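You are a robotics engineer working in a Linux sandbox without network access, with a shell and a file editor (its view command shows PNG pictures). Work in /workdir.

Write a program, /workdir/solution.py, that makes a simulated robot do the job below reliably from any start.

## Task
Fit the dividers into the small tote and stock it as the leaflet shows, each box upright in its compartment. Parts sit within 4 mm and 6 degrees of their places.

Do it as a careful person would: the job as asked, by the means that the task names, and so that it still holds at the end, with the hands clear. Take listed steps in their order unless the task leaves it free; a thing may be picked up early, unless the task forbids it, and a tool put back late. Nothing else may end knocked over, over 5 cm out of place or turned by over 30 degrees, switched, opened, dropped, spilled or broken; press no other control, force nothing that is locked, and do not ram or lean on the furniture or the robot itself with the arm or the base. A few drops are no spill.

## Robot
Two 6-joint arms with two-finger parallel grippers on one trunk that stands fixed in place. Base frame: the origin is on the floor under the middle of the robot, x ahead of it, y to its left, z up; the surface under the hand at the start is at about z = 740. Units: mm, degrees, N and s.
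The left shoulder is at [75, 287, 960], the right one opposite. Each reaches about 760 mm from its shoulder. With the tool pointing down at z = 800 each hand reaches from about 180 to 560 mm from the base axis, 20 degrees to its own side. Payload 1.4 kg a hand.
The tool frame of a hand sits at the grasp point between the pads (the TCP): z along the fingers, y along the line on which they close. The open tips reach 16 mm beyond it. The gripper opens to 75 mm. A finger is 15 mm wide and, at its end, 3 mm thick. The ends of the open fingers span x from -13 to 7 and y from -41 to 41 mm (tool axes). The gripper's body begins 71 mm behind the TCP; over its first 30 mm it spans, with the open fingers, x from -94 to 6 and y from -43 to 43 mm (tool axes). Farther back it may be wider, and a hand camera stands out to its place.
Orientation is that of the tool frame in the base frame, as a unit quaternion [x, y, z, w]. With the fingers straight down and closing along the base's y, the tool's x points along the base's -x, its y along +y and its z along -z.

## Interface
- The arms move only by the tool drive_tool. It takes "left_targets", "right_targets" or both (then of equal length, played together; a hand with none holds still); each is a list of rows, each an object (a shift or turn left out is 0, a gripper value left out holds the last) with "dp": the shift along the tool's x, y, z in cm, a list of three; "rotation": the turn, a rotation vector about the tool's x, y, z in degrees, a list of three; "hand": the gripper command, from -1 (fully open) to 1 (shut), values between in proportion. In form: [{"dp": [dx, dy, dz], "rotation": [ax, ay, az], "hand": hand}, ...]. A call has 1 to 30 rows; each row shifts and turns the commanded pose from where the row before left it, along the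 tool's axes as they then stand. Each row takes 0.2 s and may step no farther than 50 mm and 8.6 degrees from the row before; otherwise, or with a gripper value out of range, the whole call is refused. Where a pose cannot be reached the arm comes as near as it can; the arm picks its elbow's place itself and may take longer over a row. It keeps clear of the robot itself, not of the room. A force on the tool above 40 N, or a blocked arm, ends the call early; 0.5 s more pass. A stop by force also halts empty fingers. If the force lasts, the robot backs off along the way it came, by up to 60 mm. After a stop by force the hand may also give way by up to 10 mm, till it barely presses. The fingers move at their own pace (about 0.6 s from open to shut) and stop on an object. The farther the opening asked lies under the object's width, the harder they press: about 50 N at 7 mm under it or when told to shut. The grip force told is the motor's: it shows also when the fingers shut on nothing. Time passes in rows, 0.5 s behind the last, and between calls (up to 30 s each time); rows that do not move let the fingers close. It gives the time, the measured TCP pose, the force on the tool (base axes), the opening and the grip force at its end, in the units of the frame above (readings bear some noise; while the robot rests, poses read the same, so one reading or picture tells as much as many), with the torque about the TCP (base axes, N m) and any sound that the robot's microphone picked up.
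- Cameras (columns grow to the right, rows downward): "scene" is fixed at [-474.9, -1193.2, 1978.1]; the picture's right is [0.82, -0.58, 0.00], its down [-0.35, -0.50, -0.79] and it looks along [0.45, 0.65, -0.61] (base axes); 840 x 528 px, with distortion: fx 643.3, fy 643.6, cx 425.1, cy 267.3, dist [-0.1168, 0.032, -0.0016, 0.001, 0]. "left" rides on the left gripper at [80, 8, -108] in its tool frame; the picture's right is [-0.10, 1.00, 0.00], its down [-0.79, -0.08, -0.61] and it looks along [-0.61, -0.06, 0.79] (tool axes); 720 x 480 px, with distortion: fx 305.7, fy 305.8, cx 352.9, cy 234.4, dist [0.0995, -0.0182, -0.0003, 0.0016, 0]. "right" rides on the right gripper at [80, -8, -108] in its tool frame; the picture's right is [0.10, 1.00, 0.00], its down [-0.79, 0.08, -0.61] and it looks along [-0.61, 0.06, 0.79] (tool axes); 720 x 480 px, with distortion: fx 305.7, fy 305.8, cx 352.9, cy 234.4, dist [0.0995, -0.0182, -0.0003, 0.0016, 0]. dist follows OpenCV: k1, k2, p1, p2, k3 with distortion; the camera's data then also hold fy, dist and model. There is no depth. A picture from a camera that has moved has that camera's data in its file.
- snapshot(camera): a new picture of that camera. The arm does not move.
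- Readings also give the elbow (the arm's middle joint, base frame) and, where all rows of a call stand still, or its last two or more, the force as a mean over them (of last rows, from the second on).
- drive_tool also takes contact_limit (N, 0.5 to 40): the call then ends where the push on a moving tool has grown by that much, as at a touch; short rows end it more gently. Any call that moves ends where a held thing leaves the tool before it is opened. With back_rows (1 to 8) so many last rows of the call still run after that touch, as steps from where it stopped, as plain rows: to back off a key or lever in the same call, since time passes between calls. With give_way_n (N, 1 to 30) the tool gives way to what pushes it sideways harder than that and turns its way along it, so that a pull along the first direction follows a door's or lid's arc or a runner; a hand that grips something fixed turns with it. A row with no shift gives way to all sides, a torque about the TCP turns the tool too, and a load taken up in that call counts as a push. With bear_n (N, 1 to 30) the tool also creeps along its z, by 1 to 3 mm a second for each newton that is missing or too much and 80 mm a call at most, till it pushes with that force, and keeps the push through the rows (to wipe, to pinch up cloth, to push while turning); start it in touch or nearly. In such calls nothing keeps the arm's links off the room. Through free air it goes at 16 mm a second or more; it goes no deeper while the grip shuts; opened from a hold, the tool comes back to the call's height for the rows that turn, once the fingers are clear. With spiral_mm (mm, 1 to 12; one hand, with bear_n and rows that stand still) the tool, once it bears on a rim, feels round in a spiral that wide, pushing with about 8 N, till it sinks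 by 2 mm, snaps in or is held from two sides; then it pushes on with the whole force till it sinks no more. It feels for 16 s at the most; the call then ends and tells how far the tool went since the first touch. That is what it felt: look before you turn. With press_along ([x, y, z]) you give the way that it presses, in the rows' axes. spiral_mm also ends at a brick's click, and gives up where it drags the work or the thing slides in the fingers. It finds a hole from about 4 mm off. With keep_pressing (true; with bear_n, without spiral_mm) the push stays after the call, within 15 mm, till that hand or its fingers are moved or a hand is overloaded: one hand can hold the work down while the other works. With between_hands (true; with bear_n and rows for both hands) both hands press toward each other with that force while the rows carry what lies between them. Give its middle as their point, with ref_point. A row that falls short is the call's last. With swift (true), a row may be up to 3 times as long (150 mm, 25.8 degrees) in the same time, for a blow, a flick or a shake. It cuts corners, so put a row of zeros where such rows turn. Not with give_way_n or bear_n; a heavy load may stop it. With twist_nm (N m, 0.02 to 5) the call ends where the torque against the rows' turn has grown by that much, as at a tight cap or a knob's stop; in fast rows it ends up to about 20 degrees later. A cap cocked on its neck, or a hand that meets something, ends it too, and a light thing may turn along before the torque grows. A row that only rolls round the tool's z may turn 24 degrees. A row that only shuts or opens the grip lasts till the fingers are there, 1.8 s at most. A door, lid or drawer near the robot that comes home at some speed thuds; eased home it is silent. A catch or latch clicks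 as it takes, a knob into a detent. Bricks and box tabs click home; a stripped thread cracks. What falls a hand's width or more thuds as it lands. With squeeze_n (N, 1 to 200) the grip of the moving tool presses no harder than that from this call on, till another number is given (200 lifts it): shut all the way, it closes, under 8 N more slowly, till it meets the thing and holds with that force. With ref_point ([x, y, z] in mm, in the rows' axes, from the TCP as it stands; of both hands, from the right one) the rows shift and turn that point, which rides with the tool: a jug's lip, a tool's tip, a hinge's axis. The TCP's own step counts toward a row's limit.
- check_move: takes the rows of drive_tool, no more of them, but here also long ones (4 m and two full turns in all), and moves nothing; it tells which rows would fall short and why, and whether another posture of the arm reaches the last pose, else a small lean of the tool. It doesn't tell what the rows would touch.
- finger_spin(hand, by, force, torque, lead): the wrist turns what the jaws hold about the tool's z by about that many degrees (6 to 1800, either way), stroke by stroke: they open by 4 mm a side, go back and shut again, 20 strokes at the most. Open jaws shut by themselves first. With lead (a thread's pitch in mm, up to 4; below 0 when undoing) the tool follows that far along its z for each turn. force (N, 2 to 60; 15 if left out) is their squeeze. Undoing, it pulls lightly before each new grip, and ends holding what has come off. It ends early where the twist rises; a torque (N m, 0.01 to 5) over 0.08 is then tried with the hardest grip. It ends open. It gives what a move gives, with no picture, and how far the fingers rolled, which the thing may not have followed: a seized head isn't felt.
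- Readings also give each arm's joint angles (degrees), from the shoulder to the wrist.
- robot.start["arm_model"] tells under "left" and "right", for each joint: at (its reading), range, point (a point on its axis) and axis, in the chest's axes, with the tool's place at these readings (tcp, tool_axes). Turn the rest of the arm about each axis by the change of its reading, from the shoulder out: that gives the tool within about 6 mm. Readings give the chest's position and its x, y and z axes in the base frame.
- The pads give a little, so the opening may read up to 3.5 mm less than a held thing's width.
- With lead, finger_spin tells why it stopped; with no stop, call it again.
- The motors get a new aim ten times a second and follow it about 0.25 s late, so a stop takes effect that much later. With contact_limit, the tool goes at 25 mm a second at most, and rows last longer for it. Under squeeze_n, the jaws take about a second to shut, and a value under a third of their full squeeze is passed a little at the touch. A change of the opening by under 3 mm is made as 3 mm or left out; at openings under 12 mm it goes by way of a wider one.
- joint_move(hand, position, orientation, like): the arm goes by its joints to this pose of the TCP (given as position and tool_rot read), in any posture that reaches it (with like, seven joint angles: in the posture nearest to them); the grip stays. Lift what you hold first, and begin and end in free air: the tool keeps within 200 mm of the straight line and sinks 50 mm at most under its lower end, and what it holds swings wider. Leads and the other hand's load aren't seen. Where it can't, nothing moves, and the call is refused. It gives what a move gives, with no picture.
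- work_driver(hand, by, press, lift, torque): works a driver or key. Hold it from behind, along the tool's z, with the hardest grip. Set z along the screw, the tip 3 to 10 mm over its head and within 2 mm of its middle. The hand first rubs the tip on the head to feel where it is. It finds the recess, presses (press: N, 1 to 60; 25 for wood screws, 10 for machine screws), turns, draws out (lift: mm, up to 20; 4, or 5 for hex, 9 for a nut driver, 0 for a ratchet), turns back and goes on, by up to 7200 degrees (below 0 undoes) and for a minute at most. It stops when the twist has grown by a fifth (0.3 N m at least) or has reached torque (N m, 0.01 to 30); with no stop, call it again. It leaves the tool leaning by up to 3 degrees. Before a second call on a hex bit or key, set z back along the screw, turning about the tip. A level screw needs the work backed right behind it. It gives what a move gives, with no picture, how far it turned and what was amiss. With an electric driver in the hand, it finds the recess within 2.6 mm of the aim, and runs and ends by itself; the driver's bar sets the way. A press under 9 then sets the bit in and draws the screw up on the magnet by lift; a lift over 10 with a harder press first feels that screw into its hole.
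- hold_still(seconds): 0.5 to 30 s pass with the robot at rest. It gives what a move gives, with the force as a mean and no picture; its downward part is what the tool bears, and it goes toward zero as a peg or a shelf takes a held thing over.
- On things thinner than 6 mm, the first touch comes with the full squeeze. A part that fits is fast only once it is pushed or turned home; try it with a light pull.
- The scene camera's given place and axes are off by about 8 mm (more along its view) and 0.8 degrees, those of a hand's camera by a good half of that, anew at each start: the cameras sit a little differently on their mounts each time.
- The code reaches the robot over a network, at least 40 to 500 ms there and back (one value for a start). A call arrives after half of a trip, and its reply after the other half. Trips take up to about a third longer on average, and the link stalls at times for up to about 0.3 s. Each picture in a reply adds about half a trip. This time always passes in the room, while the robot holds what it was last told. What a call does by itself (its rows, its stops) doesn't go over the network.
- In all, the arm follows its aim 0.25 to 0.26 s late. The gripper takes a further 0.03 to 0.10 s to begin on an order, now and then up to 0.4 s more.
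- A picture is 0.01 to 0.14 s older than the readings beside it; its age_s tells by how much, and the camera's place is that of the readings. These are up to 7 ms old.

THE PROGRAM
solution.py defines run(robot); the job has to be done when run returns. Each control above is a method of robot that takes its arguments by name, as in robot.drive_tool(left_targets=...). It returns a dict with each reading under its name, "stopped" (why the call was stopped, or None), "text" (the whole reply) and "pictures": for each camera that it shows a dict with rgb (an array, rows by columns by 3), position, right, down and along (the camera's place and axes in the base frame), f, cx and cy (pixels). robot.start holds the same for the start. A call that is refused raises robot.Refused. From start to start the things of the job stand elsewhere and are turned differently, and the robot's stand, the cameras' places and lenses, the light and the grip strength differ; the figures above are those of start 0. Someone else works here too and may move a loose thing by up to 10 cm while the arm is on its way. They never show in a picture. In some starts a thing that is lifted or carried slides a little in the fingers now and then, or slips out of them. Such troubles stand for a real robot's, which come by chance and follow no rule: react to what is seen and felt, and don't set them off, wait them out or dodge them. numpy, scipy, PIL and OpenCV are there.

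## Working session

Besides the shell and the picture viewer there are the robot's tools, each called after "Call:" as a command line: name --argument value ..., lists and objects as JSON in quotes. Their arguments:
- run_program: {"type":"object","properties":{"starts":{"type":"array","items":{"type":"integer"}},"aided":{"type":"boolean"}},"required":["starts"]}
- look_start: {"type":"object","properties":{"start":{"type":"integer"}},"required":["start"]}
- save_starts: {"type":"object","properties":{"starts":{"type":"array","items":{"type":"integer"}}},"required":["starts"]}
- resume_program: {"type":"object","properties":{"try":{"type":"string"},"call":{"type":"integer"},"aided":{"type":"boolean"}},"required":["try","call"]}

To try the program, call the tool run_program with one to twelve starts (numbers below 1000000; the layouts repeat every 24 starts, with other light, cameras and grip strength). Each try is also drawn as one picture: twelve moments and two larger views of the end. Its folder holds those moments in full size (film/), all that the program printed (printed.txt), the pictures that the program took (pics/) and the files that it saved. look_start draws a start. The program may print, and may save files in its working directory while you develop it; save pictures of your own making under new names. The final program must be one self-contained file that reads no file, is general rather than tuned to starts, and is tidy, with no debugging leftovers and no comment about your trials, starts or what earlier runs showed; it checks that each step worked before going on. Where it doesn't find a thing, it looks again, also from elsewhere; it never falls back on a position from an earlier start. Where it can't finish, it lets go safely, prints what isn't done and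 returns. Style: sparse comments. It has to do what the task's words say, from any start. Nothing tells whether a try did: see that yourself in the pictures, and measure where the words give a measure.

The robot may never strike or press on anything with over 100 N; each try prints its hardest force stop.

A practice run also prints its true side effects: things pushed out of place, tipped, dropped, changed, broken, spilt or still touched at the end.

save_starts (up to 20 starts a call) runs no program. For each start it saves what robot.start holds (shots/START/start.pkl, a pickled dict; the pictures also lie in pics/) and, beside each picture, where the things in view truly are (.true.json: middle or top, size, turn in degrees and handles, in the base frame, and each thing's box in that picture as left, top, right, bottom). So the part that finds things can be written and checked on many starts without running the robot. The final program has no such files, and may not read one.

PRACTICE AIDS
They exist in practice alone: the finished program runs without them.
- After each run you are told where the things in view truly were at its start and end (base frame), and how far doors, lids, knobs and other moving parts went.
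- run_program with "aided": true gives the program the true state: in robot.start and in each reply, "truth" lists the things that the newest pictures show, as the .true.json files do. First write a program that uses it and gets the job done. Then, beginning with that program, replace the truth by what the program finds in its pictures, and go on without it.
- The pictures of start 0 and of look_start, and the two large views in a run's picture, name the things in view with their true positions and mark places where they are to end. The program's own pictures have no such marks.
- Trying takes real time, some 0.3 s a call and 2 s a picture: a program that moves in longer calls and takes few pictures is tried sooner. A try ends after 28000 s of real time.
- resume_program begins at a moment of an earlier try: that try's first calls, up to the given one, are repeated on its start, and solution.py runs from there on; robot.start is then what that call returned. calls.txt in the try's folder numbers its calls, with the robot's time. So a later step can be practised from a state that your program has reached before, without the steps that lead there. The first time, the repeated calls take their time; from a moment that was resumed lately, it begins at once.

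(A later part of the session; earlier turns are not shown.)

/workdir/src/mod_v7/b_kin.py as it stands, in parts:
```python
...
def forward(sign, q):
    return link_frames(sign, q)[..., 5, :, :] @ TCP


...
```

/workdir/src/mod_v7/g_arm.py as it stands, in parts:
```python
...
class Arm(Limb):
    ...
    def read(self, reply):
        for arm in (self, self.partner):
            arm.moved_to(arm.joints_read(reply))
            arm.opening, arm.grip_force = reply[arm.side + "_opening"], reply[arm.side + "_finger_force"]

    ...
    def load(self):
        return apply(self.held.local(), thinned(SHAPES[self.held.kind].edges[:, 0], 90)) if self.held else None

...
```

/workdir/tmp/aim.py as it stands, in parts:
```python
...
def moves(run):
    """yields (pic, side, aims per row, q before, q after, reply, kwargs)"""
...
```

```bash
cd /workdir && sed -n 290,540p mod/f_world.py
```

```text
            return np.sqrt(np.mean(np.sum(rates[thing] @ P * rates[thing], 1)).clip(0))

        standing = [thing for thing in sights if not thing.held]
        for group in [standing] * (len(standing) > 1) + [[thing] for thing in sights]:
            lead = min(group, key=blur)
            if blur(lead) < 1.3 or sum(len(sights[thing]) for thing in group) < 20:
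                continue
            T, J = self.relative(arm, lead)
            S = J @ P @ J.T + 1e-4 * np.eye(6)
            root = np.linalg.cholesky(S)
            edges = thinned(np.concatenate([moved_edges(inverse(lead.pose()) @ thing.pose(), sights[thing])
                                            for thing in group]), 140)
            tops = [(view.tints[thing.shape.tint], apply(inverse(lead.pose()) @ thing.pose(), thing.shape.top[::3]))
                    for thing in group if thing.kind in BOXES and not thing.fallen and not thing.held and blur(lead) > 5]

            def score(v, tolerance):
                poses = T @ from_twist(v @ root.T)
                total = view.edge_score(poses, edges, tolerance) - 0.1 * (v ** 2).sum(1)
                for tint, points in tops:
                    at, clear = view.lens.locate(apply(poses, points), view.covered)
                    total += (clear * (tint[at] - 0.6)).mean(1) * 0.5 * len(edges) / len(group)
                return total

            count = int(np.clip(150 * blur(lead), 400, 3000))
            best = climb(score, RNG.normal(size=(2 * count, 6)) * 1.3, np.full(6, 0.5), min(3 * blur(lead), 16), count)
            found, gain = T @ from_twist(root @ best), P @ J.T @ np.linalg.inv(S)
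            for _ in range(2):
                self.state.x += gain @ to_twist(inverse(self.relative(arm, lead)[0]) @ found)
            P -= gain @ J @ P

    def track(self, arm, view, things, least=0.5, search=True):
        """An iterated Kalman update from those of the things whose edges agree with the picture."""
        state, prior = self.state, self.state.x.copy()
        if search:
            self.align(arm, view, self.in_sight(arm, view, things))
        sights = self.in_sight(arm, view, things)
        agreement = {}
        for reach in (5, 4, 3, 3, 2, 2):
            rates, weights, pulls = [], [], []
            for thing, edges in sights.items():
                T, J = self.relative(arm, thing)
                offsets, slopes = view.edge_offsets(T, edges, reach)
                agreement[thing] = np.mean(abs(offsets) < 0.45 * reach)
                if agreement[thing] > (least if reach == 2 else 0.4):
                    trust = 100 / max(len(edges), 40) * min(1, 300 / norm(T[:3, 3])) ** 2
                    w = trust * (abs(offsets) < 50) / (1 + (3 * offsets / reach) ** 2) ** 2
                    rates.append(J)
                    weights.append(slopes.T * w @ slopes @ J)
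                    pulls.append(slopes.T @ (w * offsets))
            if not rates:
                state.x[:] = prior
                return agreement
            J, HJ = np.vstack(rates), np.vstack(weights)
            gain = np.linalg.solve((np.eye(len(J)) + HJ @ state.P @ J.T).T, J @ state.P).T
            state.x[:] = prior + gain @ (np.concatenate(pulls) + HJ @ (state.x - prior))
        state.P -= gain @ HJ @ state.P
        state.P[:] = (state.P + state.P.T) / 2
        return agreement

    def tinted(self, arm, view, thing, skin):
        """Which of these points of a thing are in sight, and which have its tint."""
        T, camera = thing.pose(), arm.camera.pose()
        at, loom = view.sample(inverse(camera) @ T, skin)
        covered = hidden(camera[:3, 3], apply(T, skin[:, 0]), self.solids(but=[thing]))
        return (loom > 0) & ~covered, view.tints[thing.shape.tint][at]

    @staticmethod
    def extent(arm, view, things):
        return view.lens.cover([apply(inverse(arm.camera.pose()) @ T, half * CORNERS)
                                for thing in things for T, half in thing.solids()], 4)

    def scatter(self, arm, view, mask, turns, points, levels):
        """Middles for a turned shape at these heights that bring these points of it onto pixels of the mask,
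        and which of them are worth a try."""
        camera, pixels = arm.camera.pose(), np.argwhere(mask & ~view.covered)[:, ::-1]
        if len(pixels) < 120:
            return None, np.zeros(0, bool)
        rays = view.lens.rays(pixels[RNG.integers(len(pixels), size=len(turns))]) @ camera[:3, :3].T
        points = apply(turns, points[RNG.integers(len(points), size=(len(turns), 1))])[:, 0]
        ranges = (levels + points[:, 2] - camera[2, 3]) / np.minimum(rays[:, 2], -1e-3)
        middles = camera[:3, 3] + rays * ranges[:, None] - points
        near = ((middles[:, :2] > WORK_AREA[0]) & (middles[:, :2] < WORK_AREA[1])).all(1)
        near &= (ranges > 50) & (ranges * norm(rays) < 620)
        return middles, near & (near.mean() * len(pixels) >= 80)

    def guess_standing(self, arm, view, kind, taken):
        """The likeliest pose on the table of a thing of this kind among the pixels not yet explained."""
        shape, back = SHAPES[kind], inverse(arm.camera.pose())
        level, edges = TABLE + 6 * (kind in DIVIDERS) + shape.half[2], thinned(shape.edges, 70)
        fresh = view.tints[shape.tint] & ~taken
        yaws = RNG.uniform(-90, 90, 3000) * (0.4 if kind in ("tote", "leaflet") else 1)
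        middles, near = self.scatter(arm, view, fresh, turn(Z, yaws), shape.top, level)
        if not near.any():
            return None

        def poses(v):
            return shift(v[..., 0], v[..., 1], level) @ turn(Z, v[..., 2])

        def score(v, tolerance):
            T = back @ poses(v)
            at, loom = view.sample(T, shape.skin)
            return (view.edge_score(T, edges, tolerance)
                    + ((loom > 0) * np.where(fresh[at], 0.5, -0.8)).sum(-1) * 40 / len(shape.skin))

        sigma = np.array([5, 5, 250 / shape.half.max()])
        best = climb(score, np.column_stack([middles[:, :2], yaws])[near], sigma, 12, 500)
        return poses(best) if score(best[None], 3)[0] > 4 else None

    def guess_fallen(self, arm, view, kind):
        """Likely poses, of any tilt and height, of a thing of this kind."""
        shape, camera = FALLEN[kind], arm.camera.pose()
        edges, count = thinned(shape.edges, 80), 5000
        tint = cv2.morphologyEx(view.tints[shape.tint].astype(np.uint8), cv2.MORPH_OPEN, np.ones((3, 3), np.uint8))
        tint = cv2.morphologyEx(tint, cv2.MORPH_CLOSE, np.ones((15, 15), np.uint8)) > 0
        fresh = tint & ~self.extent(arm, view, [thing for thing in self.things
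                                                if shape.tint in ("white", FALLEN[thing.kind].tint)])
        worth = np.where(fresh, 1.0, np.where(self.extent(arm, view, self.things), -0.2, -1.2))
        area = 8 * (shape.half.prod() / shape.half).sum() / len(shape.skin)
        flat = RNG.random((count, 1)) < 0.4
        turns = np.column_stack([RNG.uniform(-180, 180, count), [0, 90] + RNG.normal(0, 25, (count, 2)) * ~flat])
        turns = pose(rotation=Rotation.from_euler("ZYX", turns, degrees=True).as_matrix())
        levels = TABLE + abs(turns[:, 2, :3]) @ shape.half + RNG.uniform(0, 90, count) * RNG.integers(2, size=count)
        middles, near = self.scatter(arm, view, fresh, turns, shape.skin[:, 0], levels)
        if not near.any():
            return
        # Each guess: the direction and the depth of the middle, and the rotation, all in the camera's frame.
        crowd = to_twist(inverse(camera) @ pose(middles[near]) @ turns[near])
        crowd[:, :2] /= crowd[:, 2:3]
        weight = area * np.median(crowd[:, 2]) ** 2 / 250

        def poses(v):
            return from_twist(np.concatenate([v[..., :2] * v[..., 2:3], v[..., 2:]], -1))

        def score(v, tolerance):
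            T = poses(v)
            at, loom = view.sample(T, shape.skin)
            heights = (camera @ T)[:, 2]
            lowest = heights[:, 3] - abs(heights[:, :3]) @ shape.half - TABLE
            return (view.edge_score(T, edges, tolerance) + weight * (loom * worth[at]).sum(-1)
                    - abs(lowest - np.clip(lowest, 0, 100)))

        for _ in range(3):
            yield camera @ poses(climb(score, RNG.permutation(crowd)[:count // 2],
                                       np.array([0.02, 0.02, 14, 9, 9, 9]), 20, 800, 9))

    def discover(self, arm, view, shares):
        """Adds the things that stand on the table in the picture and were not known there."""
        taken = self.extent(arm, view, [thing for thing, share in shares.items() if share > 0.5])
        for kind in ("purple", "blue", "green", "orange", "red", "tote", "leaflet", "long", "short"):
            misses = 0
            while misses < 2 and self.state.unused and (kind in BOXES or COUNTS[kind] > sum(
                    shares.get(thing, 1) > 0.5 for thing in self.of_kind(kind))):
                T = self.guess_standing(arm, view, kind, taken)
                if T is None:
                    break
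                name = self.shade(arm, view, T) if kind == "red" else kind
                before = self.state.copy()
                thing = Thing(self.state, name, None, shift(z=SHAPES[name].half[2] - SHAPES[kind].half[2]) @ T,
                              (25, 25, 0.1, 0.05, 0.05, 10))
                inside = self.surveyed and kind in (*BOXES, *DIVIDERS) and self.over_tote(T[:3, 3])
                rivals = [other for other in self.things if self.overlap(thing, other)]
                self.things = [other for other in self.things if other not in rivals] + [thing]
                found = not inside and self.convincing(arm, view, thing) and all(
                    not other.seated and (other.kind == name or shares.get(other, 0) < 0.5) for other in rivals)
                taken |= self.extent(arm, view, [thing])
                self.things += rivals
                if found:
                    shares[self.adopt(thing, rivals)] = 1
                else:
                    self.state.restore(before)
                    self.forget(thing)
                    misses += 1

    def seek(self, arm, view, kind, shares):
        """Looks for a missing thing in its places in the tote, and then in any pose at all."""
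        if kind in ("tote", "leaflet") or not self.of_kind("tote"):
            return
        for parent, anchor in itertools.chain([(self.tote, local) for name, local in SLOTS if name == kind],
                                              ((None, T) for T in self.guess_fallen(arm, view, kind))):
            before = self.state.copy()
            thing = Thing(self.state, kind, parent, anchor, 0, fallen=not parent)
            thing.loosen(thing.freedom()[0])
            self.things.append(thing)
            if self.convincing(arm, view, thing) and not any(self.overlap(thing, other) for other in self.things[:-1]):
                shares[self.adopt(thing, [])] = 1
                return
            self.state.restore(before)
            self.forget(thing)

    def adopt(self, thing, rivals):
        """Lets a new find take the place of what was wrongly believed to be there."""
        if self.surveyed and len(thing.shape.marks):
            thing.top_proof = 0
        if thing.kind in ("tote", "leaflet") and len(self.of_kind(thing.kind)) > 1:
            rivals = rivals + self.of_kind(thing.kind)[:1]
        for other in set(rivals):
            if other.kind == thing.kind:
                for child in self.things:
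                    child.parent = thing if child.parent is other else child.parent
            self.forget(other)
        return thing

    @staticmethod
    def overlap(thing, other):
        if other.held:
            return False
        if norm(thing.pose()[:3, 3] - other.pose()[:3, 3]) < (5 if thing.seated or thing.fallen else 20):
            return other.kind != "tote"
        depth = gap(apply(thing.pose(), thing.shape.edges[:, 0] * 0.98), other.solids())
        return (depth < (-2.5 if thing.parent or thing.fallen else 0.5)).mean() > 0.05

    def shade(self, arm, view, T):
        """Tells the red box from the pink one by its top."""
        top = grid(range(-22, 23, 3), range(-22, 23, 3), [BOXES["red"] / 2])
        at, clear = view.lens.locate(apply(inverse(arm.camera.pose()) @ T, top), view.covered)
        redness = np.percentile(view.redness[at][clear], 70) if clear.any() else 0
        self.notes.append(("shade", round(float(redness), 2)))
        return "red" if redness > 0.56 else "pink"

    def convincing(self, arm, view, thing):
        """Fits a supposed thing to the picture, and tells whether it is plainly there."""
        self.track(arm, view, [thing], 0.7, search=thing.parent is not None)
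        share, worst, count = self.agreement(arm, view, thing)
        self.notes.append(("new", thing.kind, thing.pose()[:3, 3].round(), *np.round([share, worst, count], 2), False))
        if share < 0.7 or worst < 0.5 or count < 34:
            return False
        if self.plain(arm, view, thing):
            self.notes.append(("new", thing.kind, thing.pose()[:3, 3].round(), *np.round([share, worst, count], 2), True))
            return True
        if self.plain(arm, view, thing, 0):
            self.leads.append((thing.kind, thing.pose()))
        return False

    def plain(self, arm, view, thing, rigour=1.0):
        """Whether a fitted thing has its tint, enough of it is in sight, and its edges pin it down."""
        shown, tinted = self.tinted(arm, view, thing, thing.shape.skin)
        edges, camera = self.in_sight(arm, view, [thing]).get(thing), arm.camera.pose()
        if edges is None or 2 * tinted[shown].sum() <= shown.sum() and not (thing.parent or thing.kind == "tote" and rigour < 1):
            return False
        offsets, slopes = view.edge_offsets(self.relative(arm, thing)[0], edges, 2)
        slopes = slopes[abs(offsets) < 0.9][:, thing.leeway(1, 1) > 0]
        sigma = np.sqrt(np.trace(np.linalg.inv(slopes.T @ slopes + 1e-3 * np.eye(slopes.shape[1]))[:2, :2]))
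        top = apply(thing.pose(), thing.shape.skin[:, 0] if thing.fallen else thing.shape.top)
        clear = view.lens.locate(apply(inverse(camera), top), view.covered)[1]
        if thing.kind != "tote":
            clear &= ~hidden(camera[:3, 3], top, self.solids(but=[thing]))
        least = 0.6 if thing.fallen else {"tote": 0.4, "leaflet": 0.2, "long": 0.93, "short": 0.93}.get(thing.kind, 0.6)
        return (thing.held or clear.mean() >= least * rigour) and sigma * rigour < (3 if thing.fallen else 1.5)
```

```bash
cd /workdir && ls runs | tail -12 && cat tmp/lg.sh && W=190 bash tmp/lg.sh runs/019_start108 150 175 | head -80
```

```text
016_start2
016_start4
016_start9
017_start2
017_start9
018_start2
019_start104
019_start108
019_start115
019_start98
020_start2
020_start8
#!/bin/bash
# lg.sh run from to
awk -v a=${2:-0} -v b=${3:-9999} '{n=substr($0,2,3)+0; if(substr($0,1,1)!="[" || (n>=a&&n<=b)) print}' /workdir/runs/$1/log.txt | cut -c1-${W:-190}awk: fatal: cannot open file `/workdir/runs/runs/019_start108/log.txt' for reading: No such file or directory
```

```bash
cd /workdir && cat tmp/fin.py tmp/aim.py tmp/pic.py; grep -hE "RETRY|MISHAP|STOPPED|CORRECT|DRAG|HANDOVER|REFUSED|SOUND" runs/019_start*/log.txt | cut -c1-170
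```

```text
import sys,pickle,re,numpy as np
sys.path.insert(0,'/workdir/tmp')
exec(open('/workdir/tmp/lib.py').read().split('def overlay')[0])
for run in sys.argv[1:]:
    d=pickle.load(open(f'/workdir/runs/{run}/log.pkl','rb'));log=open(f'/workdir/runs/{run}/log.txt').read()
    S=[r['truth'] for n,k,r in d['calls'] if n=='snapshot' and r.get('truth')]
    est=[(m[0],np.array(m[1].split(),float)) for m in re.findall(r'FINAL (\w+) \[(.*?)\]',log)]
    out=[]
    if S:
        th={(t['name'],tuple(t['centre'])):t for s in S[-2:] for t in s}.values()
        tote=[t for t in th if 'tote' in t['name']][0];T=pose(tote['centre'])@turn(Z,wrap(tote['yaw']-90,180))
        for kind,L in SLOTS:
            c=[t for t in th if NAMES.get(t['name'])==kind and norm(apply(inverse(T),np.array([t['centre']]))[0]-L[:3,3])<20]
            e=[v[:3]-L[:3,3] for k,v in est if k==kind and norm(v[:3]-L[:3,3])<20]
            p=(apply(inverse(T),np.array([c[0]['centre']]))[0]-L[:3,3]) if c else None
            out.append(f"{kind[:2]} "+(f"{p[0]:.0f},{p[1]:.0f}" if c else '?')+(f"({e[0][0]:.1f},{e[0][1]:.1f})" if e else '(?)'))
    print(run,*[f"{w}{log.count(w)}" for w in ('RETRY','MISHAP','CORRECT','forget','REFUSED','SOUND')],'\n  ',' '.join(out))
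import sys,pickle
exec(open('/workdir/tmp/lib.py').read().split('def overlay')[0])
class L: pass
def qread(side,r):
    l=L();l.side=side;l.sign=1 if side=='right' else -1
    return Limb.joints_read(l,r)
def moves(run):
    """yields (pic, side, aims per row, q before, q after, reply, kwargs)"""
    d=pickle.load(open(f'/workdir/runs/{run}/log.pkl','rb'));n=2;C={};Q={s:qread(s,d['start']) for s in ('left','right')};out=[]
    for name,k,r in d['calls']:
        if name=='snapshot': n+=1;continue
        if name=='joint_move':
            s=k['hand'];C[s]=pose(k['position'],Rotation.from_quat(k['orientation']).as_matrix());rows=[C[s]]
        elif name=='drive_tool':
            s='left' if 'left_targets' in k else 'right';rows=[]
            if s not in C: Q[s]=qread(s,r);continue
            for row in k[s+'_targets']:
                C[s]=C[s]@from_twist([*np.array(row.get('dp',[0,0,0]))*10,*row.get('rotation',[0,0,0])]);rows.append(C[s])
        else: continue
        q=qread(s,r);sg=1 if s=='right' else -1
        out.append(dict(pic=n,side=s,aims=solve_joints(sg,np.array(rows)),q0=Q[s],q=q,name=name,open=r[s+'_opening'],ff=r[s+'_finger_force'],F=r[s+'_contact_force'],stop=r['stopped'],time=r['time'],hand=any('hand' in x for x in k.get(s+'_targets',[])),q_other=qread('left' if s=='right' else 'right',r)))
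        Q[s]=q
        if r['stopped']: C.pop(s)
    return out
if __name__=='__main__':
    a,b=int(sys.argv[2]),int(sys.argv[3])
    for m in moves(sys.argv[1]):
        if a<=m['pic']<=b:
            sg=1 if m['side']=='right' else -1
            print(m['pic'],m['side'][0],m['name'][:5],'H' if m['hand'] else ' ',f"{len(m['aims']):2d}",'aim-q',(m['aims'][-1]-m['q']).round(2),'dq',(m['q']-m['q0']).round(2),'tcp',forward(sg,m['q'])[:3,3].round(1),np.round(m['F']))
import pickle,sys,cv2,numpy as np
# pic.py run scale cols n[:x0,y0,x1,y1] ...
d=pickle.load(open(f'/workdir/runs/{sys.argv[1]}/log.pkl','rb'));sc=float(sys.argv[2]);cols=int(sys.argv[3])
pics={};n=2
for name,k,r in d['calls']:
    if name=='snapshot': n+=1;pics[n]=r['pictures'][k['camera']]['rgb']
ims=[]
for a in sys.argv[4:]:
    n,*c=a.split(':');im=pics[int(n)]
    if c: x0,y0,x1,y1=map(int,c[0].split(','));im=im[y0:y1,x0:x1]
    im=cv2.resize(((im/255.)**.75*255).astype(np.uint8),None,fx=sc,fy=sc,interpolation=cv2.INTER_CUBIC if sc>1 else cv2.INTER_AREA);cv2.putText(im,n,(5,20),0,.6,(255,255,0),1);ims.append(im)
while len(ims)%cols: ims.append(ims[0]*0)
cv2.imwrite('/workdir/tmp/a.png',np.vstack([np.hstack(ims[i:i+cols]) for i in range(0,len(ims),cols)])[...,::-1])
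[ 26] RETRY the long divider does not go into its slots
[ 39] RETRY the long divider does not go into its slots
[ 56] RETRY the long divider does not go into its slots
[ 56] MISHAP the long divider does not go into its slots
[ 57] HANDOVER [ 59.92  17.66 144.59 -71.52 151.83  96.03] [-67.     0.    23.99 173.87  -0.    46.59]
[ 63] HANDOVER [26.63 36.38 89.77 26.23 49.95 67.11] [-66.     0.    23.59   0.   143.     0.  ]
[257] CORRECT pink 24.57 [-2.85  1.16 -0.6  -0.01 -0.23 -0.29]
[294] CORRECT purple 9.93 [ 2.75 -1.75 -0.48  0.14 -0.    0.46]
[300] MISHAP the purple box does not go down to its place
[321] CORRECT orange 10.95 [ 1.37  2.64 -0.37 -0.08 -0.38 -0.13]
[350] RETRY the green box does not go down to its place
[359] RETRY the green box does not go down to its place
[372] CORRECT blue 3.42 [ 3.6  -0.51 -0.47 -0.01 -0.11 -1.03]
[ 24] RETRY the long divider does not go into its slots
[ 37] RETRY the long divider does not go into its slots
[ 88] DRAG short left 8.04 [ -2.   0.  23.   0. 180.   0.] [497.86 195.16 775.97]
[ 96] HANDOVER [ 27.1    1.94 120.46  14.21  62.75  78.41] [-58.     0.    24.15   0.   160.     0.  ]
[161] STOPPED stopped in row 12 (left hand): the force on the tool passed its limit at 40 N (the readings are from after the stop); the commanded pose is now the measured
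[161] RETRY left arm: stopped in row 12 (left hand): the force on the tool passed its limit at 40 N (the readings are from after the stop); the commanded pose is now the 
[192] RETRY the red box does not go down to its place
[202] CORRECT red 9.16 [-3.5  -0.8  -0.41 -0.07  0.05 -0.26]
[271] CORRECT red 4.11 [-2.48  1.69 -0.39  0.    0.03  0.52]
[165] STOPPED stopped in row 6 (right hand): the held thing left the tool; the commanded pose is now the measured one
[165] RETRY right arm: stopped in row 6 (right hand): the held thing left the tool; the commanded pose is now the measured one
[165] MISHAP right arm: stopped in row 6 (right hand): the held thing left the tool; the commanded pose is now the measured one
[191] CORRECT pink 4.84 [ 4.54 -2.36 -0.95 -0.04 -0.15  0.52]
[199] MISHAP the blue box is not where it was
[212] MISHAP the blue box is not where it was
[225] RETRY the blue box does not go down to its place
[229] RETRY the blue box does not go down to its place
[234] RETRY the blue box does not go down to its place
[234] MISHAP the blue box does not go down to its place
[252] CORRECT blue 2.27 [ 2.89 -0.29 -0.72  0.08 -0.1   0.38]
[269] CORRECT red 8.7 [ 4.19  0.3  -0.37 -0.04 -0.12  0.03]
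[276] CORRECT red 8.15 [ 3.52  1.37 -0.49 -0.02 -0.06  0.18]
[294] CORRECT blue 2.25 [ 4.78 -0.72 -0.71 -0.06 -0.23 -2.11]
[312] CORRECT blue 2.25 [ 2.29 -2.11 -0.65 -0.06  0.02 -0.18]
[320] CORRECT blue 2.25 [ 4.14 -1.23 -0.51  0.05  0.04 -0.05]
[328] MISHAP the orange box is not where it was
[345] CORRECT orange inf [ 2.44  1.74 -0.3   0.03 -0.24 -0.28]
[347] CORRECT orange inf [ 2.45  1.77 -0.31  0.04 -0.27 -0.29]
[349] CORRECT orange inf [ 2.37  1.69 -0.3   0.03 -0.27 -0.25]
[ 27] RETRY the long divider does not go into its slots
[ 42] RETRY the long divider does not go into its slots
[ 63] RETRY the long divider does not go into its slots
[ 63] MISHAP the long divider does not go into its slots
[ 64] HANDOVER [24.79 12.55 90.71 51.59 80.82 92.81] [-66.     0.    21.04   0.   122.     0.  ]
[ 69] HANDOVER [ 62.71   2.52 137.15 -21.61  83.13 -20.53] [  18.      0.     24.15   -0.   -160.     -0.  ]
[265] CORRECT red 9.81 [ 3.66  3.06 -0.58 -0.05 -0.12 -0.83]
```

```bash
cd /workdir && W=200 bash tmp/lg.sh 019_start108 152 170 | head -60; OMP_NUM_THREADS=1 python tmp/aim.py 019_start108 158 163
```

```text
[152]   see l 0.7 lon0.96 tot0.95 sho0.93 sho0.94 sho*0.94 lon0.96 lea1.00
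[152] hold 1.9 [  2.55   0.22  28.78  -0.12 147.56  -0.15] False
[152] watch 0.33 [1 1 0 1 1 1 1 1 1 1]
[153]   see r 1.0 lon0.84 tot0.92 blu0.75 sho0.90 sho1.00 sho*0.96 lon1.00 lea1.00
[154]   see r 0.7 lon0.88 tot0.91 blu0.70 sho0.89 sho1.00 sho*0.95 lon1.00 lea1.00
[155]   see l 0.5 lon0.91 tot0.92 sho0.84 sho0.92 sho*0.98 lon0.96 lea0.87
[155] steer 2.4 [ 3.83  1.96  1.92 -0.21  0.38 -0.01]
[156]   see r 0.7 lon0.84 tot0.92 blu0.79 sho0.89 sho1.00 sho*0.97 lon1.00 lea1.00
[157]   see l 0.4 lon0.92 tot0.89 sho0.81 sho0.93 sho*1.00 lon0.94 lea0.85
[157] steer 3.98 [-5.02  0.36 -7.59  0.49 -0.55 -0.54]
[158]   see r 0.7 lon0.89 tot0.92 blu0.58 sho0.76 sho*0.97 lon1.00 lea1.00 sho1.00
[158]         review short 0.59 0.42 118 0.97 0.96 [ 0.5  0.  -2.2 -0.1 -1.4 -0. ] True True
[159]   see l 0.5 lon0.92 tot0.94 sho0.93 sho0.94 sho*0.96 lon0.95 lea0.98
[159] steer 5.05 [ 7.19  2.66  9.57 -0.77 -0.47  0.27]
[160]   see r 0.7 lon0.85 tot0.90 blu0.58 sho0.87 sho1.00 sho*0.83 lon1.00 lea1.00
[160]         review blue 0.58 0.58 26 0.74 0.74 [ 3.2 -1.3  0.   0.   0.  -1.6] True False
[160]         review blue 0.58 0.58 26 0.79 0.79 [ 5.4 -1.9  0.   0.   0.  -1.9] True False
[161]   see l 0.6 lon0.89 tot0.79 sho0.95 sho0.72 sho*1.00 lon0.97 lea1.00
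[161]         review short 0.51 0.44 76 0.95 0.9 [-0.4 -0.7  1.3  0.1  0.9  0.1] True True
[161]         review leaflet 0.62 0.62 53 1.0 1.0 [ 1.2 -0.7  0.   0.   0.   0.4] True True
[161] steer 5.7 [ 9.37  1.54 10.05 -0.71  0.64  0.34]
[161] STOPPED stopped in row 12 (left hand): the force on the tool passed its limit at 40 N (the readings are from after the stop); the commanded pose is now the measured one
[161] RETRY left arm: stopped in row 12 (left hand): the force on the tool passed its limit at 40 N (the readings are from after the stop); the commanded pose is now the measured one
[162]   see l 0.6 lon0.70 tot0.74 sho0.95 sho0.67 sho*1.00 lon0.95 lea0.93
[162] hold 1.9 [ -0.7    0.08  34.47   0.05 149.09   0.01] False
[163]   see l 3.7 lon0.05 tot0.13 sho0.14 sho0.11 sho*0.94 lon0.06 lea0.25
[163]         locate 0.4 [np.False_, np.False_]
[163]         locate 1.2 [np.True_, np.False_]
[163]         review tote 0.13 0.1 499 0.13 0.1 [ 0. -0.  0.  0.  0. -0.] False False
[163]         review tote 0.13 0.1 499 0.13 0.1 [ 0. -0.  0.  0.  0. -0.] False False
[163]         review leaflet 0.25 0.25 69 0.25 0.25 [ 0. -0.  0.  0.  0.  0.] False False
[163]         review leaflet 0.25 0.25 69 0.25 0.25 [ 0. -0.  0.  0.  0.  0.] False False
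[163] hold 1.9 [ -0.52   0.17  34.6    0.05 149.37  -0.07] False
[163] watch 0.7 [1 1 1 1 1 1 1 1 1 1]
[164]   see r 0.9 tot0.86 blu0.48 sho0.92 sho*0.98 lea0.95 sho0.88 lon0.86 lon0.95
[164]         review blue 0.48 0.48 25 0.48 0.48 [ 0. -0.  0.  0.  0. -0.] False False
[164]         review blue 0.48 0.48 25 0.48 0.48 [ 0. -0.  0.  0.  0. -0.] False False
[165]   see r 0.8 tot0.92 blu0.52 sho0.89 sho*0.97 lea1.00 red0.93 sho0.92 lon0.87 lon0.93
[165]         review blue 0.52 0.52 27 0.71 0.71 [ 3.2 -1.9  0.   0.   0.  -3.3] False False
[165]         review blue 0.52 0.52 27 0.75 0.75 [ 4.7 -2.6  0.   0.   0.  -3.4] True False
[166]   see l 0.8 tot0.84 sho0.95 sho*0.96 lea1.00 sho0.97 lon0.91 lon0.92
[166]         review short 0.28 0.17 69 0.97 0.9 [-0.2 -0.3  0.1 -0.4  0.1 -0. ] True True
[166] steer 1.7 [ 0.25 -1.69 -0.72  0.4   0.17  0.14]
[167]   see r 0.7 tot0.92 blu0.52 sho0.91 sho*0.97 lea1.00 red0.86 sho0.91 lon0.85 lon0.93
[167]         review blue 0.52 0.52 27 0.79 0.79 [-0.2  0.8  0.   0.   0.  -5.3] True False
[167]         review blue 0.52 0.52 27 0.79 0.79 [-0.3  0.9  0.   0.   0.  -5.5] True False
[168]   see l 0.4 tot0.95 sho0.95 sho*0.96 lea1.00 sho0.97 lon0.89 lon0.95
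[168] steer 0.36 [-0.26 -0.01  0.26  0.04 -0.05 -0.01]
[168] ends (78, 7, -2) [-0.43 -0.04 -0.14 -0.42 -0.08  0.02]
[169]   see r 0.7 tot0.92 blu0.57 sho0.94 sho*0.94 lea1.00 red0.88 sho0.92 lon0.90 lon0.96
[169]         review blue 0.57 0.57 30 0.75 0.75 [ 3.7 -2.2  0.   0.   0.  -3.3] True False
[169]         review blue 0.57 0.57 30 0.76 0.76 [ 4.4 -2.6  0.   0.   0.  -3.3] True False
[170]   see l 0.4 tot0.95 sho0.96 sho*0.94 lea1.00 sho0.95 lon0.92 lon0.93
[170] steer 0.75 [-1.1   0.16  0.74 -0.03 -0.02 -0.2 ]
[170] ends (67, 7, -2) [-1.35 -0.24  0.01 -1.35  0.39  0.08]
159 l drive   21 aim-q [ 0.22 -0.89  1.65 -1.12  0.23 -0.09] dq [-0.33  3.56 -9.23  5.7  -1.07 -0.14] tcp [525.  -43.5 897.1] [ 3. -3.  1.]
159 l drive   21 aim-q [ 0.16 -0.59 -2.09  1.    0.17  0.06] dq [ 0.08 -0.91  4.21 -2.56  0.08 -0.09] tcp [523.  -42.6 885.7] [ 8. -6.  0.]
161 l drive   21 aim-q [ 0.07  0.17 -3.19 -0.48  0.07 -0.12] dq [-0.14  0.57 -2.91  3.49 -0.04 -0.13] tcp [519.5 -38.1 892.1] [-7.  6. -4.]
161 l drive   21 aim-q [-0.12  0.03 -4.84  1.17 -0.57 -0.33] dq [ 0.16  0.64  1.01 -2.02  0.59  0.2 ] tcp [522.8 -40.8 883. ] [ 7. -6.  0.]
161 l joint    1 aim-q [-0.05  1.15  0.82  0.58  0.1   0.04] dq [ 0.05 -1.15 -0.82 -0.58 -0.1  -0.04] tcp [527.3 -45.4 899.5] [ 2. -2.  2.]
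161 l drive    1 aim-q [ 0.03  0.83 -0.19  0.33  0.05  0.03] dq [-0.08  0.32  1.02  0.3   0.05  0.01] tcp [524.1 -41.6 890.3] [-0. -1.  0.]
162 l drive    2 aim-q [ 0.26 -1.63  1.9  -2.26  0.7  -0.49] dq [  1.73  -9.98  16.17 -10.96   4.64   0.06] tcp [520.6 -43.8 911.6] [ 7. -6.  3.]
163 r drive    2 aim-q [-0.02 -0.6   1.13 -0.9  -0.58  0.27] dq [-4.98 -5.88 17.16  1.88 -0.02 -9.78] tcp [ 489.8 -176.9  901.8] [ 5. -1. -1.]
```

```bash
cd /workdir && python tmp/pic.py 019_start108 0.7 3 158 159 160 161 162 163
```

```text
(no output)
```

View /workdir/tmp/a.png

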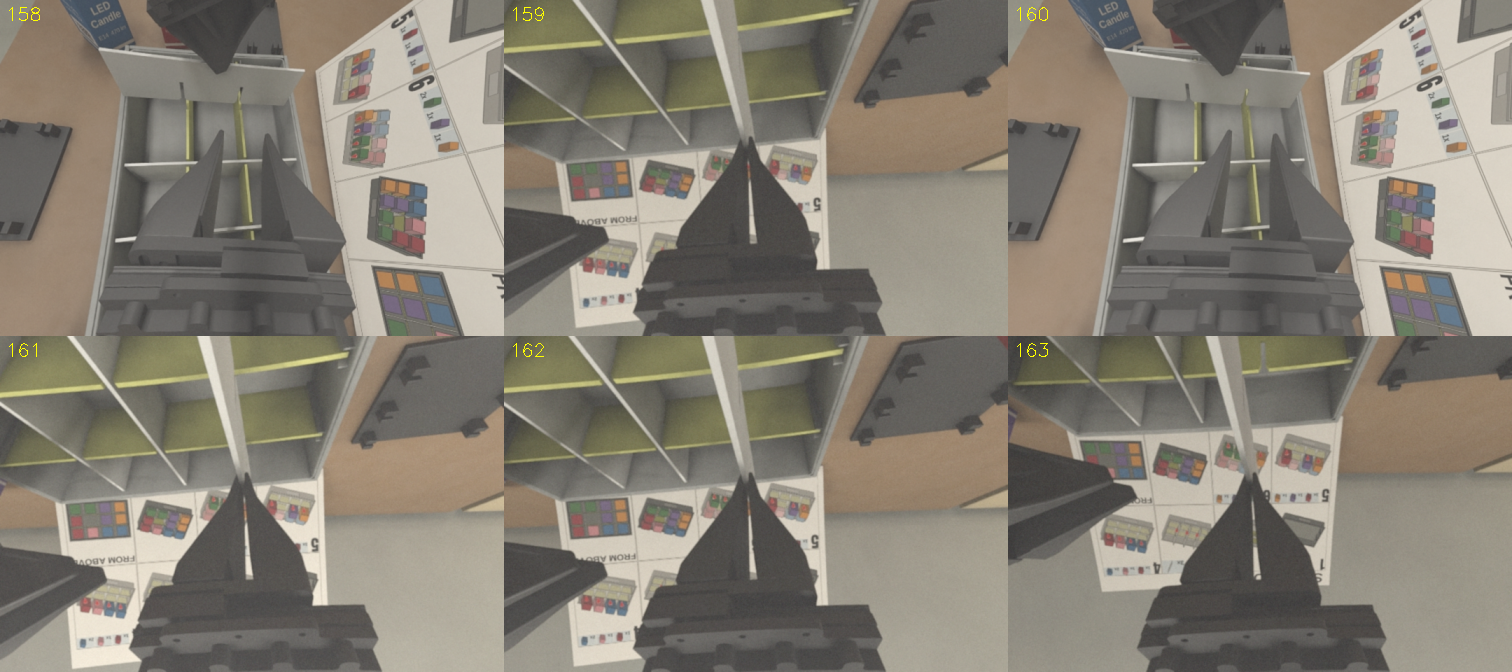

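```bash
cd /workdir && cat > tmp/e1.py <<'EOF'
import sys
exec(open('/workdir/tmp/aim.py').read().split("if __name__")[0])
a,b=int(sys.argv[2]),int(sys.argv[3])
for m in moves(sys.argv[1]):
    if a<=m['pic']<=b:
        sg=1 if m['side']=='right' else -1
        A=forward(sg,m['aims'][-1]);Q=forward(sg,m['q'])
        print(m['pic'],m['side'][0],m['name'][:5],'H' if m['hand'] else ' ',f"{len(m['aims']):2d}",'q',m['q'][1:4].round(1),'aim-q',(m['aims'][-1]-m['q']).round(2),'aim',A[:3,3].round(1),'got-aim',(Q-A)[:3,3].round(1),np.round(m['F']),round(m['time'],1))
EOF
OMP_NUM_THREADS=1 python tmp/e1.py 019_start108 152 162
python - <<'EOF'
import pickle
d=pickle.load(open('/workdir/runs/019_start108/log.pkl','rb'))
for n,k,r in d['calls'][300:310]:
    if n=='drive_tool': print(r['text'][:1500]);break
EOF
```

```text
152 r drive   14 q [54.3 66.1 54.6] aim-q [ 0.32  1.48 -1.16  0.2  -0.92  0.2 ] aim [ 549.  -137.3  920.8] got-aim [-1.5 -3.4  4.3] [-1. -1.  1.] 928.3
153 l drive   23 q [60.  36.6 57.6] aim-q [ 0.07 -0.69  0.92 -0.77  0.27 -0.  ] aim [521.9 -43.6 895.6] got-aim [-0.6  0.3 -2.6] [ 5. -3.  0.] 934.6
153 l drive   21 q [59.5 38.6 56.1] aim-q [ 0.12 -0.63 -0.29  0.01  0.15  0.05] aim [522.6 -43.4 895.7] got-aim [-0.9  1.8 -7.8] [ 4. -3.  1.] 939.4
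153 l drive   21 q [59.1 38.7 56.1] aim-q [ 0.21 -0.25 -1.14  0.41  0.27  0.12] aim [523.2 -44.4 900.1] got-aim [-1.2  2.8 -8.6] [ 3. -4.  1.] 944.5
155 l drive   21 q [60.1 35.1 57.9] aim-q [ 0.   -0.55  0.14 -0.34  0.08 -0.09] aim [525.9 -45.3 904.6] got-aim [-1.2  0.7 -5.1] [ 3. -2.  0.] 950.9
155 l drive   21 q [59.  36.1 57.5] aim-q [ 0.3   0.49 -0.01 -0.36  0.21 -0.04] aim [525.4 -44.2 900.9] got-aim [0.7 2.6 4.1] [-8.  7. -1.] 956.1
157 l drive   21 q [60.7 34.1 57.9] aim-q [ 0.2  -0.05  1.34 -0.6   0.19 -0.13] aim [524.8 -45.1 893.4] got-aim [ 2.4 -0.2  6.3] [ 2. -2.  0.] 962.3
157 l drive   21 q [60.9 35.9 57.9] aim-q [ 0.13 -0.36  0.6  -0.73  0.08 -0.19] aim [522.7 -43.3 888.7] got-aim [-0.3  1.5 -1.1] [-5.  5. -2.] 967.2
159 l drive   21 q [64.4 26.7 63.6] aim-q [ 0.22 -0.89  1.65 -1.12  0.23 -0.09] aim [524.3 -44.9 898. ] got-aim [ 0.7  1.4 -0.9] [ 3. -3.  1.] 973.7
159 l drive   21 q [63.5 30.9 61. ] aim-q [ 0.16 -0.59 -2.09  1.    0.17  0.06] aim [524.9 -45.7 902. ] got-aim [ -2.    3.1 -16.3] [ 8. -6.  0.] 978.5
161 l drive   21 q [64.1 28.  64.5] aim-q [ 0.07  0.17 -3.19 -0.48  0.07 -0.12] aim [528.1 -45.6 908.8] got-aim [ -8.6   7.5 -16.7] [-7.  6. -4.] 985.3
161 l drive   21 q [64.7 29.  62.5] aim-q [-0.12  0.03 -4.84  1.17 -0.57 -0.33] aim [530.5 -47.3 908. ] got-aim [ -7.7   6.6 -25. ] [ 7. -6.  0.] 988.3
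161 l joint    1 q [63.6 28.2 61.9] aim-q [-0.05  1.15  0.82  0.58  0.1   0.04] aim [522.8 -40.8 883. ] got-aim [ 4.5 -4.6 16.5] [ 2. -2.  2.] 989.4
161 l drive    1 q [63.9 29.2 62.2] aim-q [ 0.03  0.83 -0.19  0.33  0.05  0.03] aim [522.6 -40.7 882.9] got-aim [ 1.5 -1.   7.4] [-0. -1.  0.] 990.2
162 l drive    2 q [53.9 45.4 51.2] aim-q [ 0.26 -1.63  1.9  -2.26  0.7  -0.49] aim [522.5 -46.  920.1] got-aim [-2.   2.2 -8.5] [ 7. -6.  3.] 992.0
time: 833.8
left_position: [529.0, -114.2, 869.3]
left_tool_rot: [-0.066, 0.861, -0.004, 0.505]
left_contact_force: [-2.5, 3.0, -0.1]
left_torque: [0.03, 0.03, -0.04]
left_opening: 2.2
left_finger_force: 50.0
left_joint angles: [50.5, 58.3, 0.0, 58.8, 16.9, 135.2, 39.2]
left_elbow: [216.0, 111.0, 1098.9]
right_position: [541.5, -238.9, 912.4]
right_tool_rot: [0.645, 0.597, 0.387, -0.281]
right_contact_force: [-1.4, 0.4, 0.4]
right_torque: [-0.03, 0.0, 0.03]
right_opening: 27.0
right_finger_force: 0.1
right_joint angles: [-12.4, 52.4, 0.0, 70.1, 59.4, 33.0, 81.0]
right_elbow: [284.1, -349.1, 1121.0]
left joints allow a turn about the tool's z of: [160.0, -80.0]
chest position: [0.1, -0.1, 960.0]
chest axes: [[1.0, 0.0, 0.0], [0.0, 1.0, 0.0], [0.0, 0.0, 1.0]]
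```

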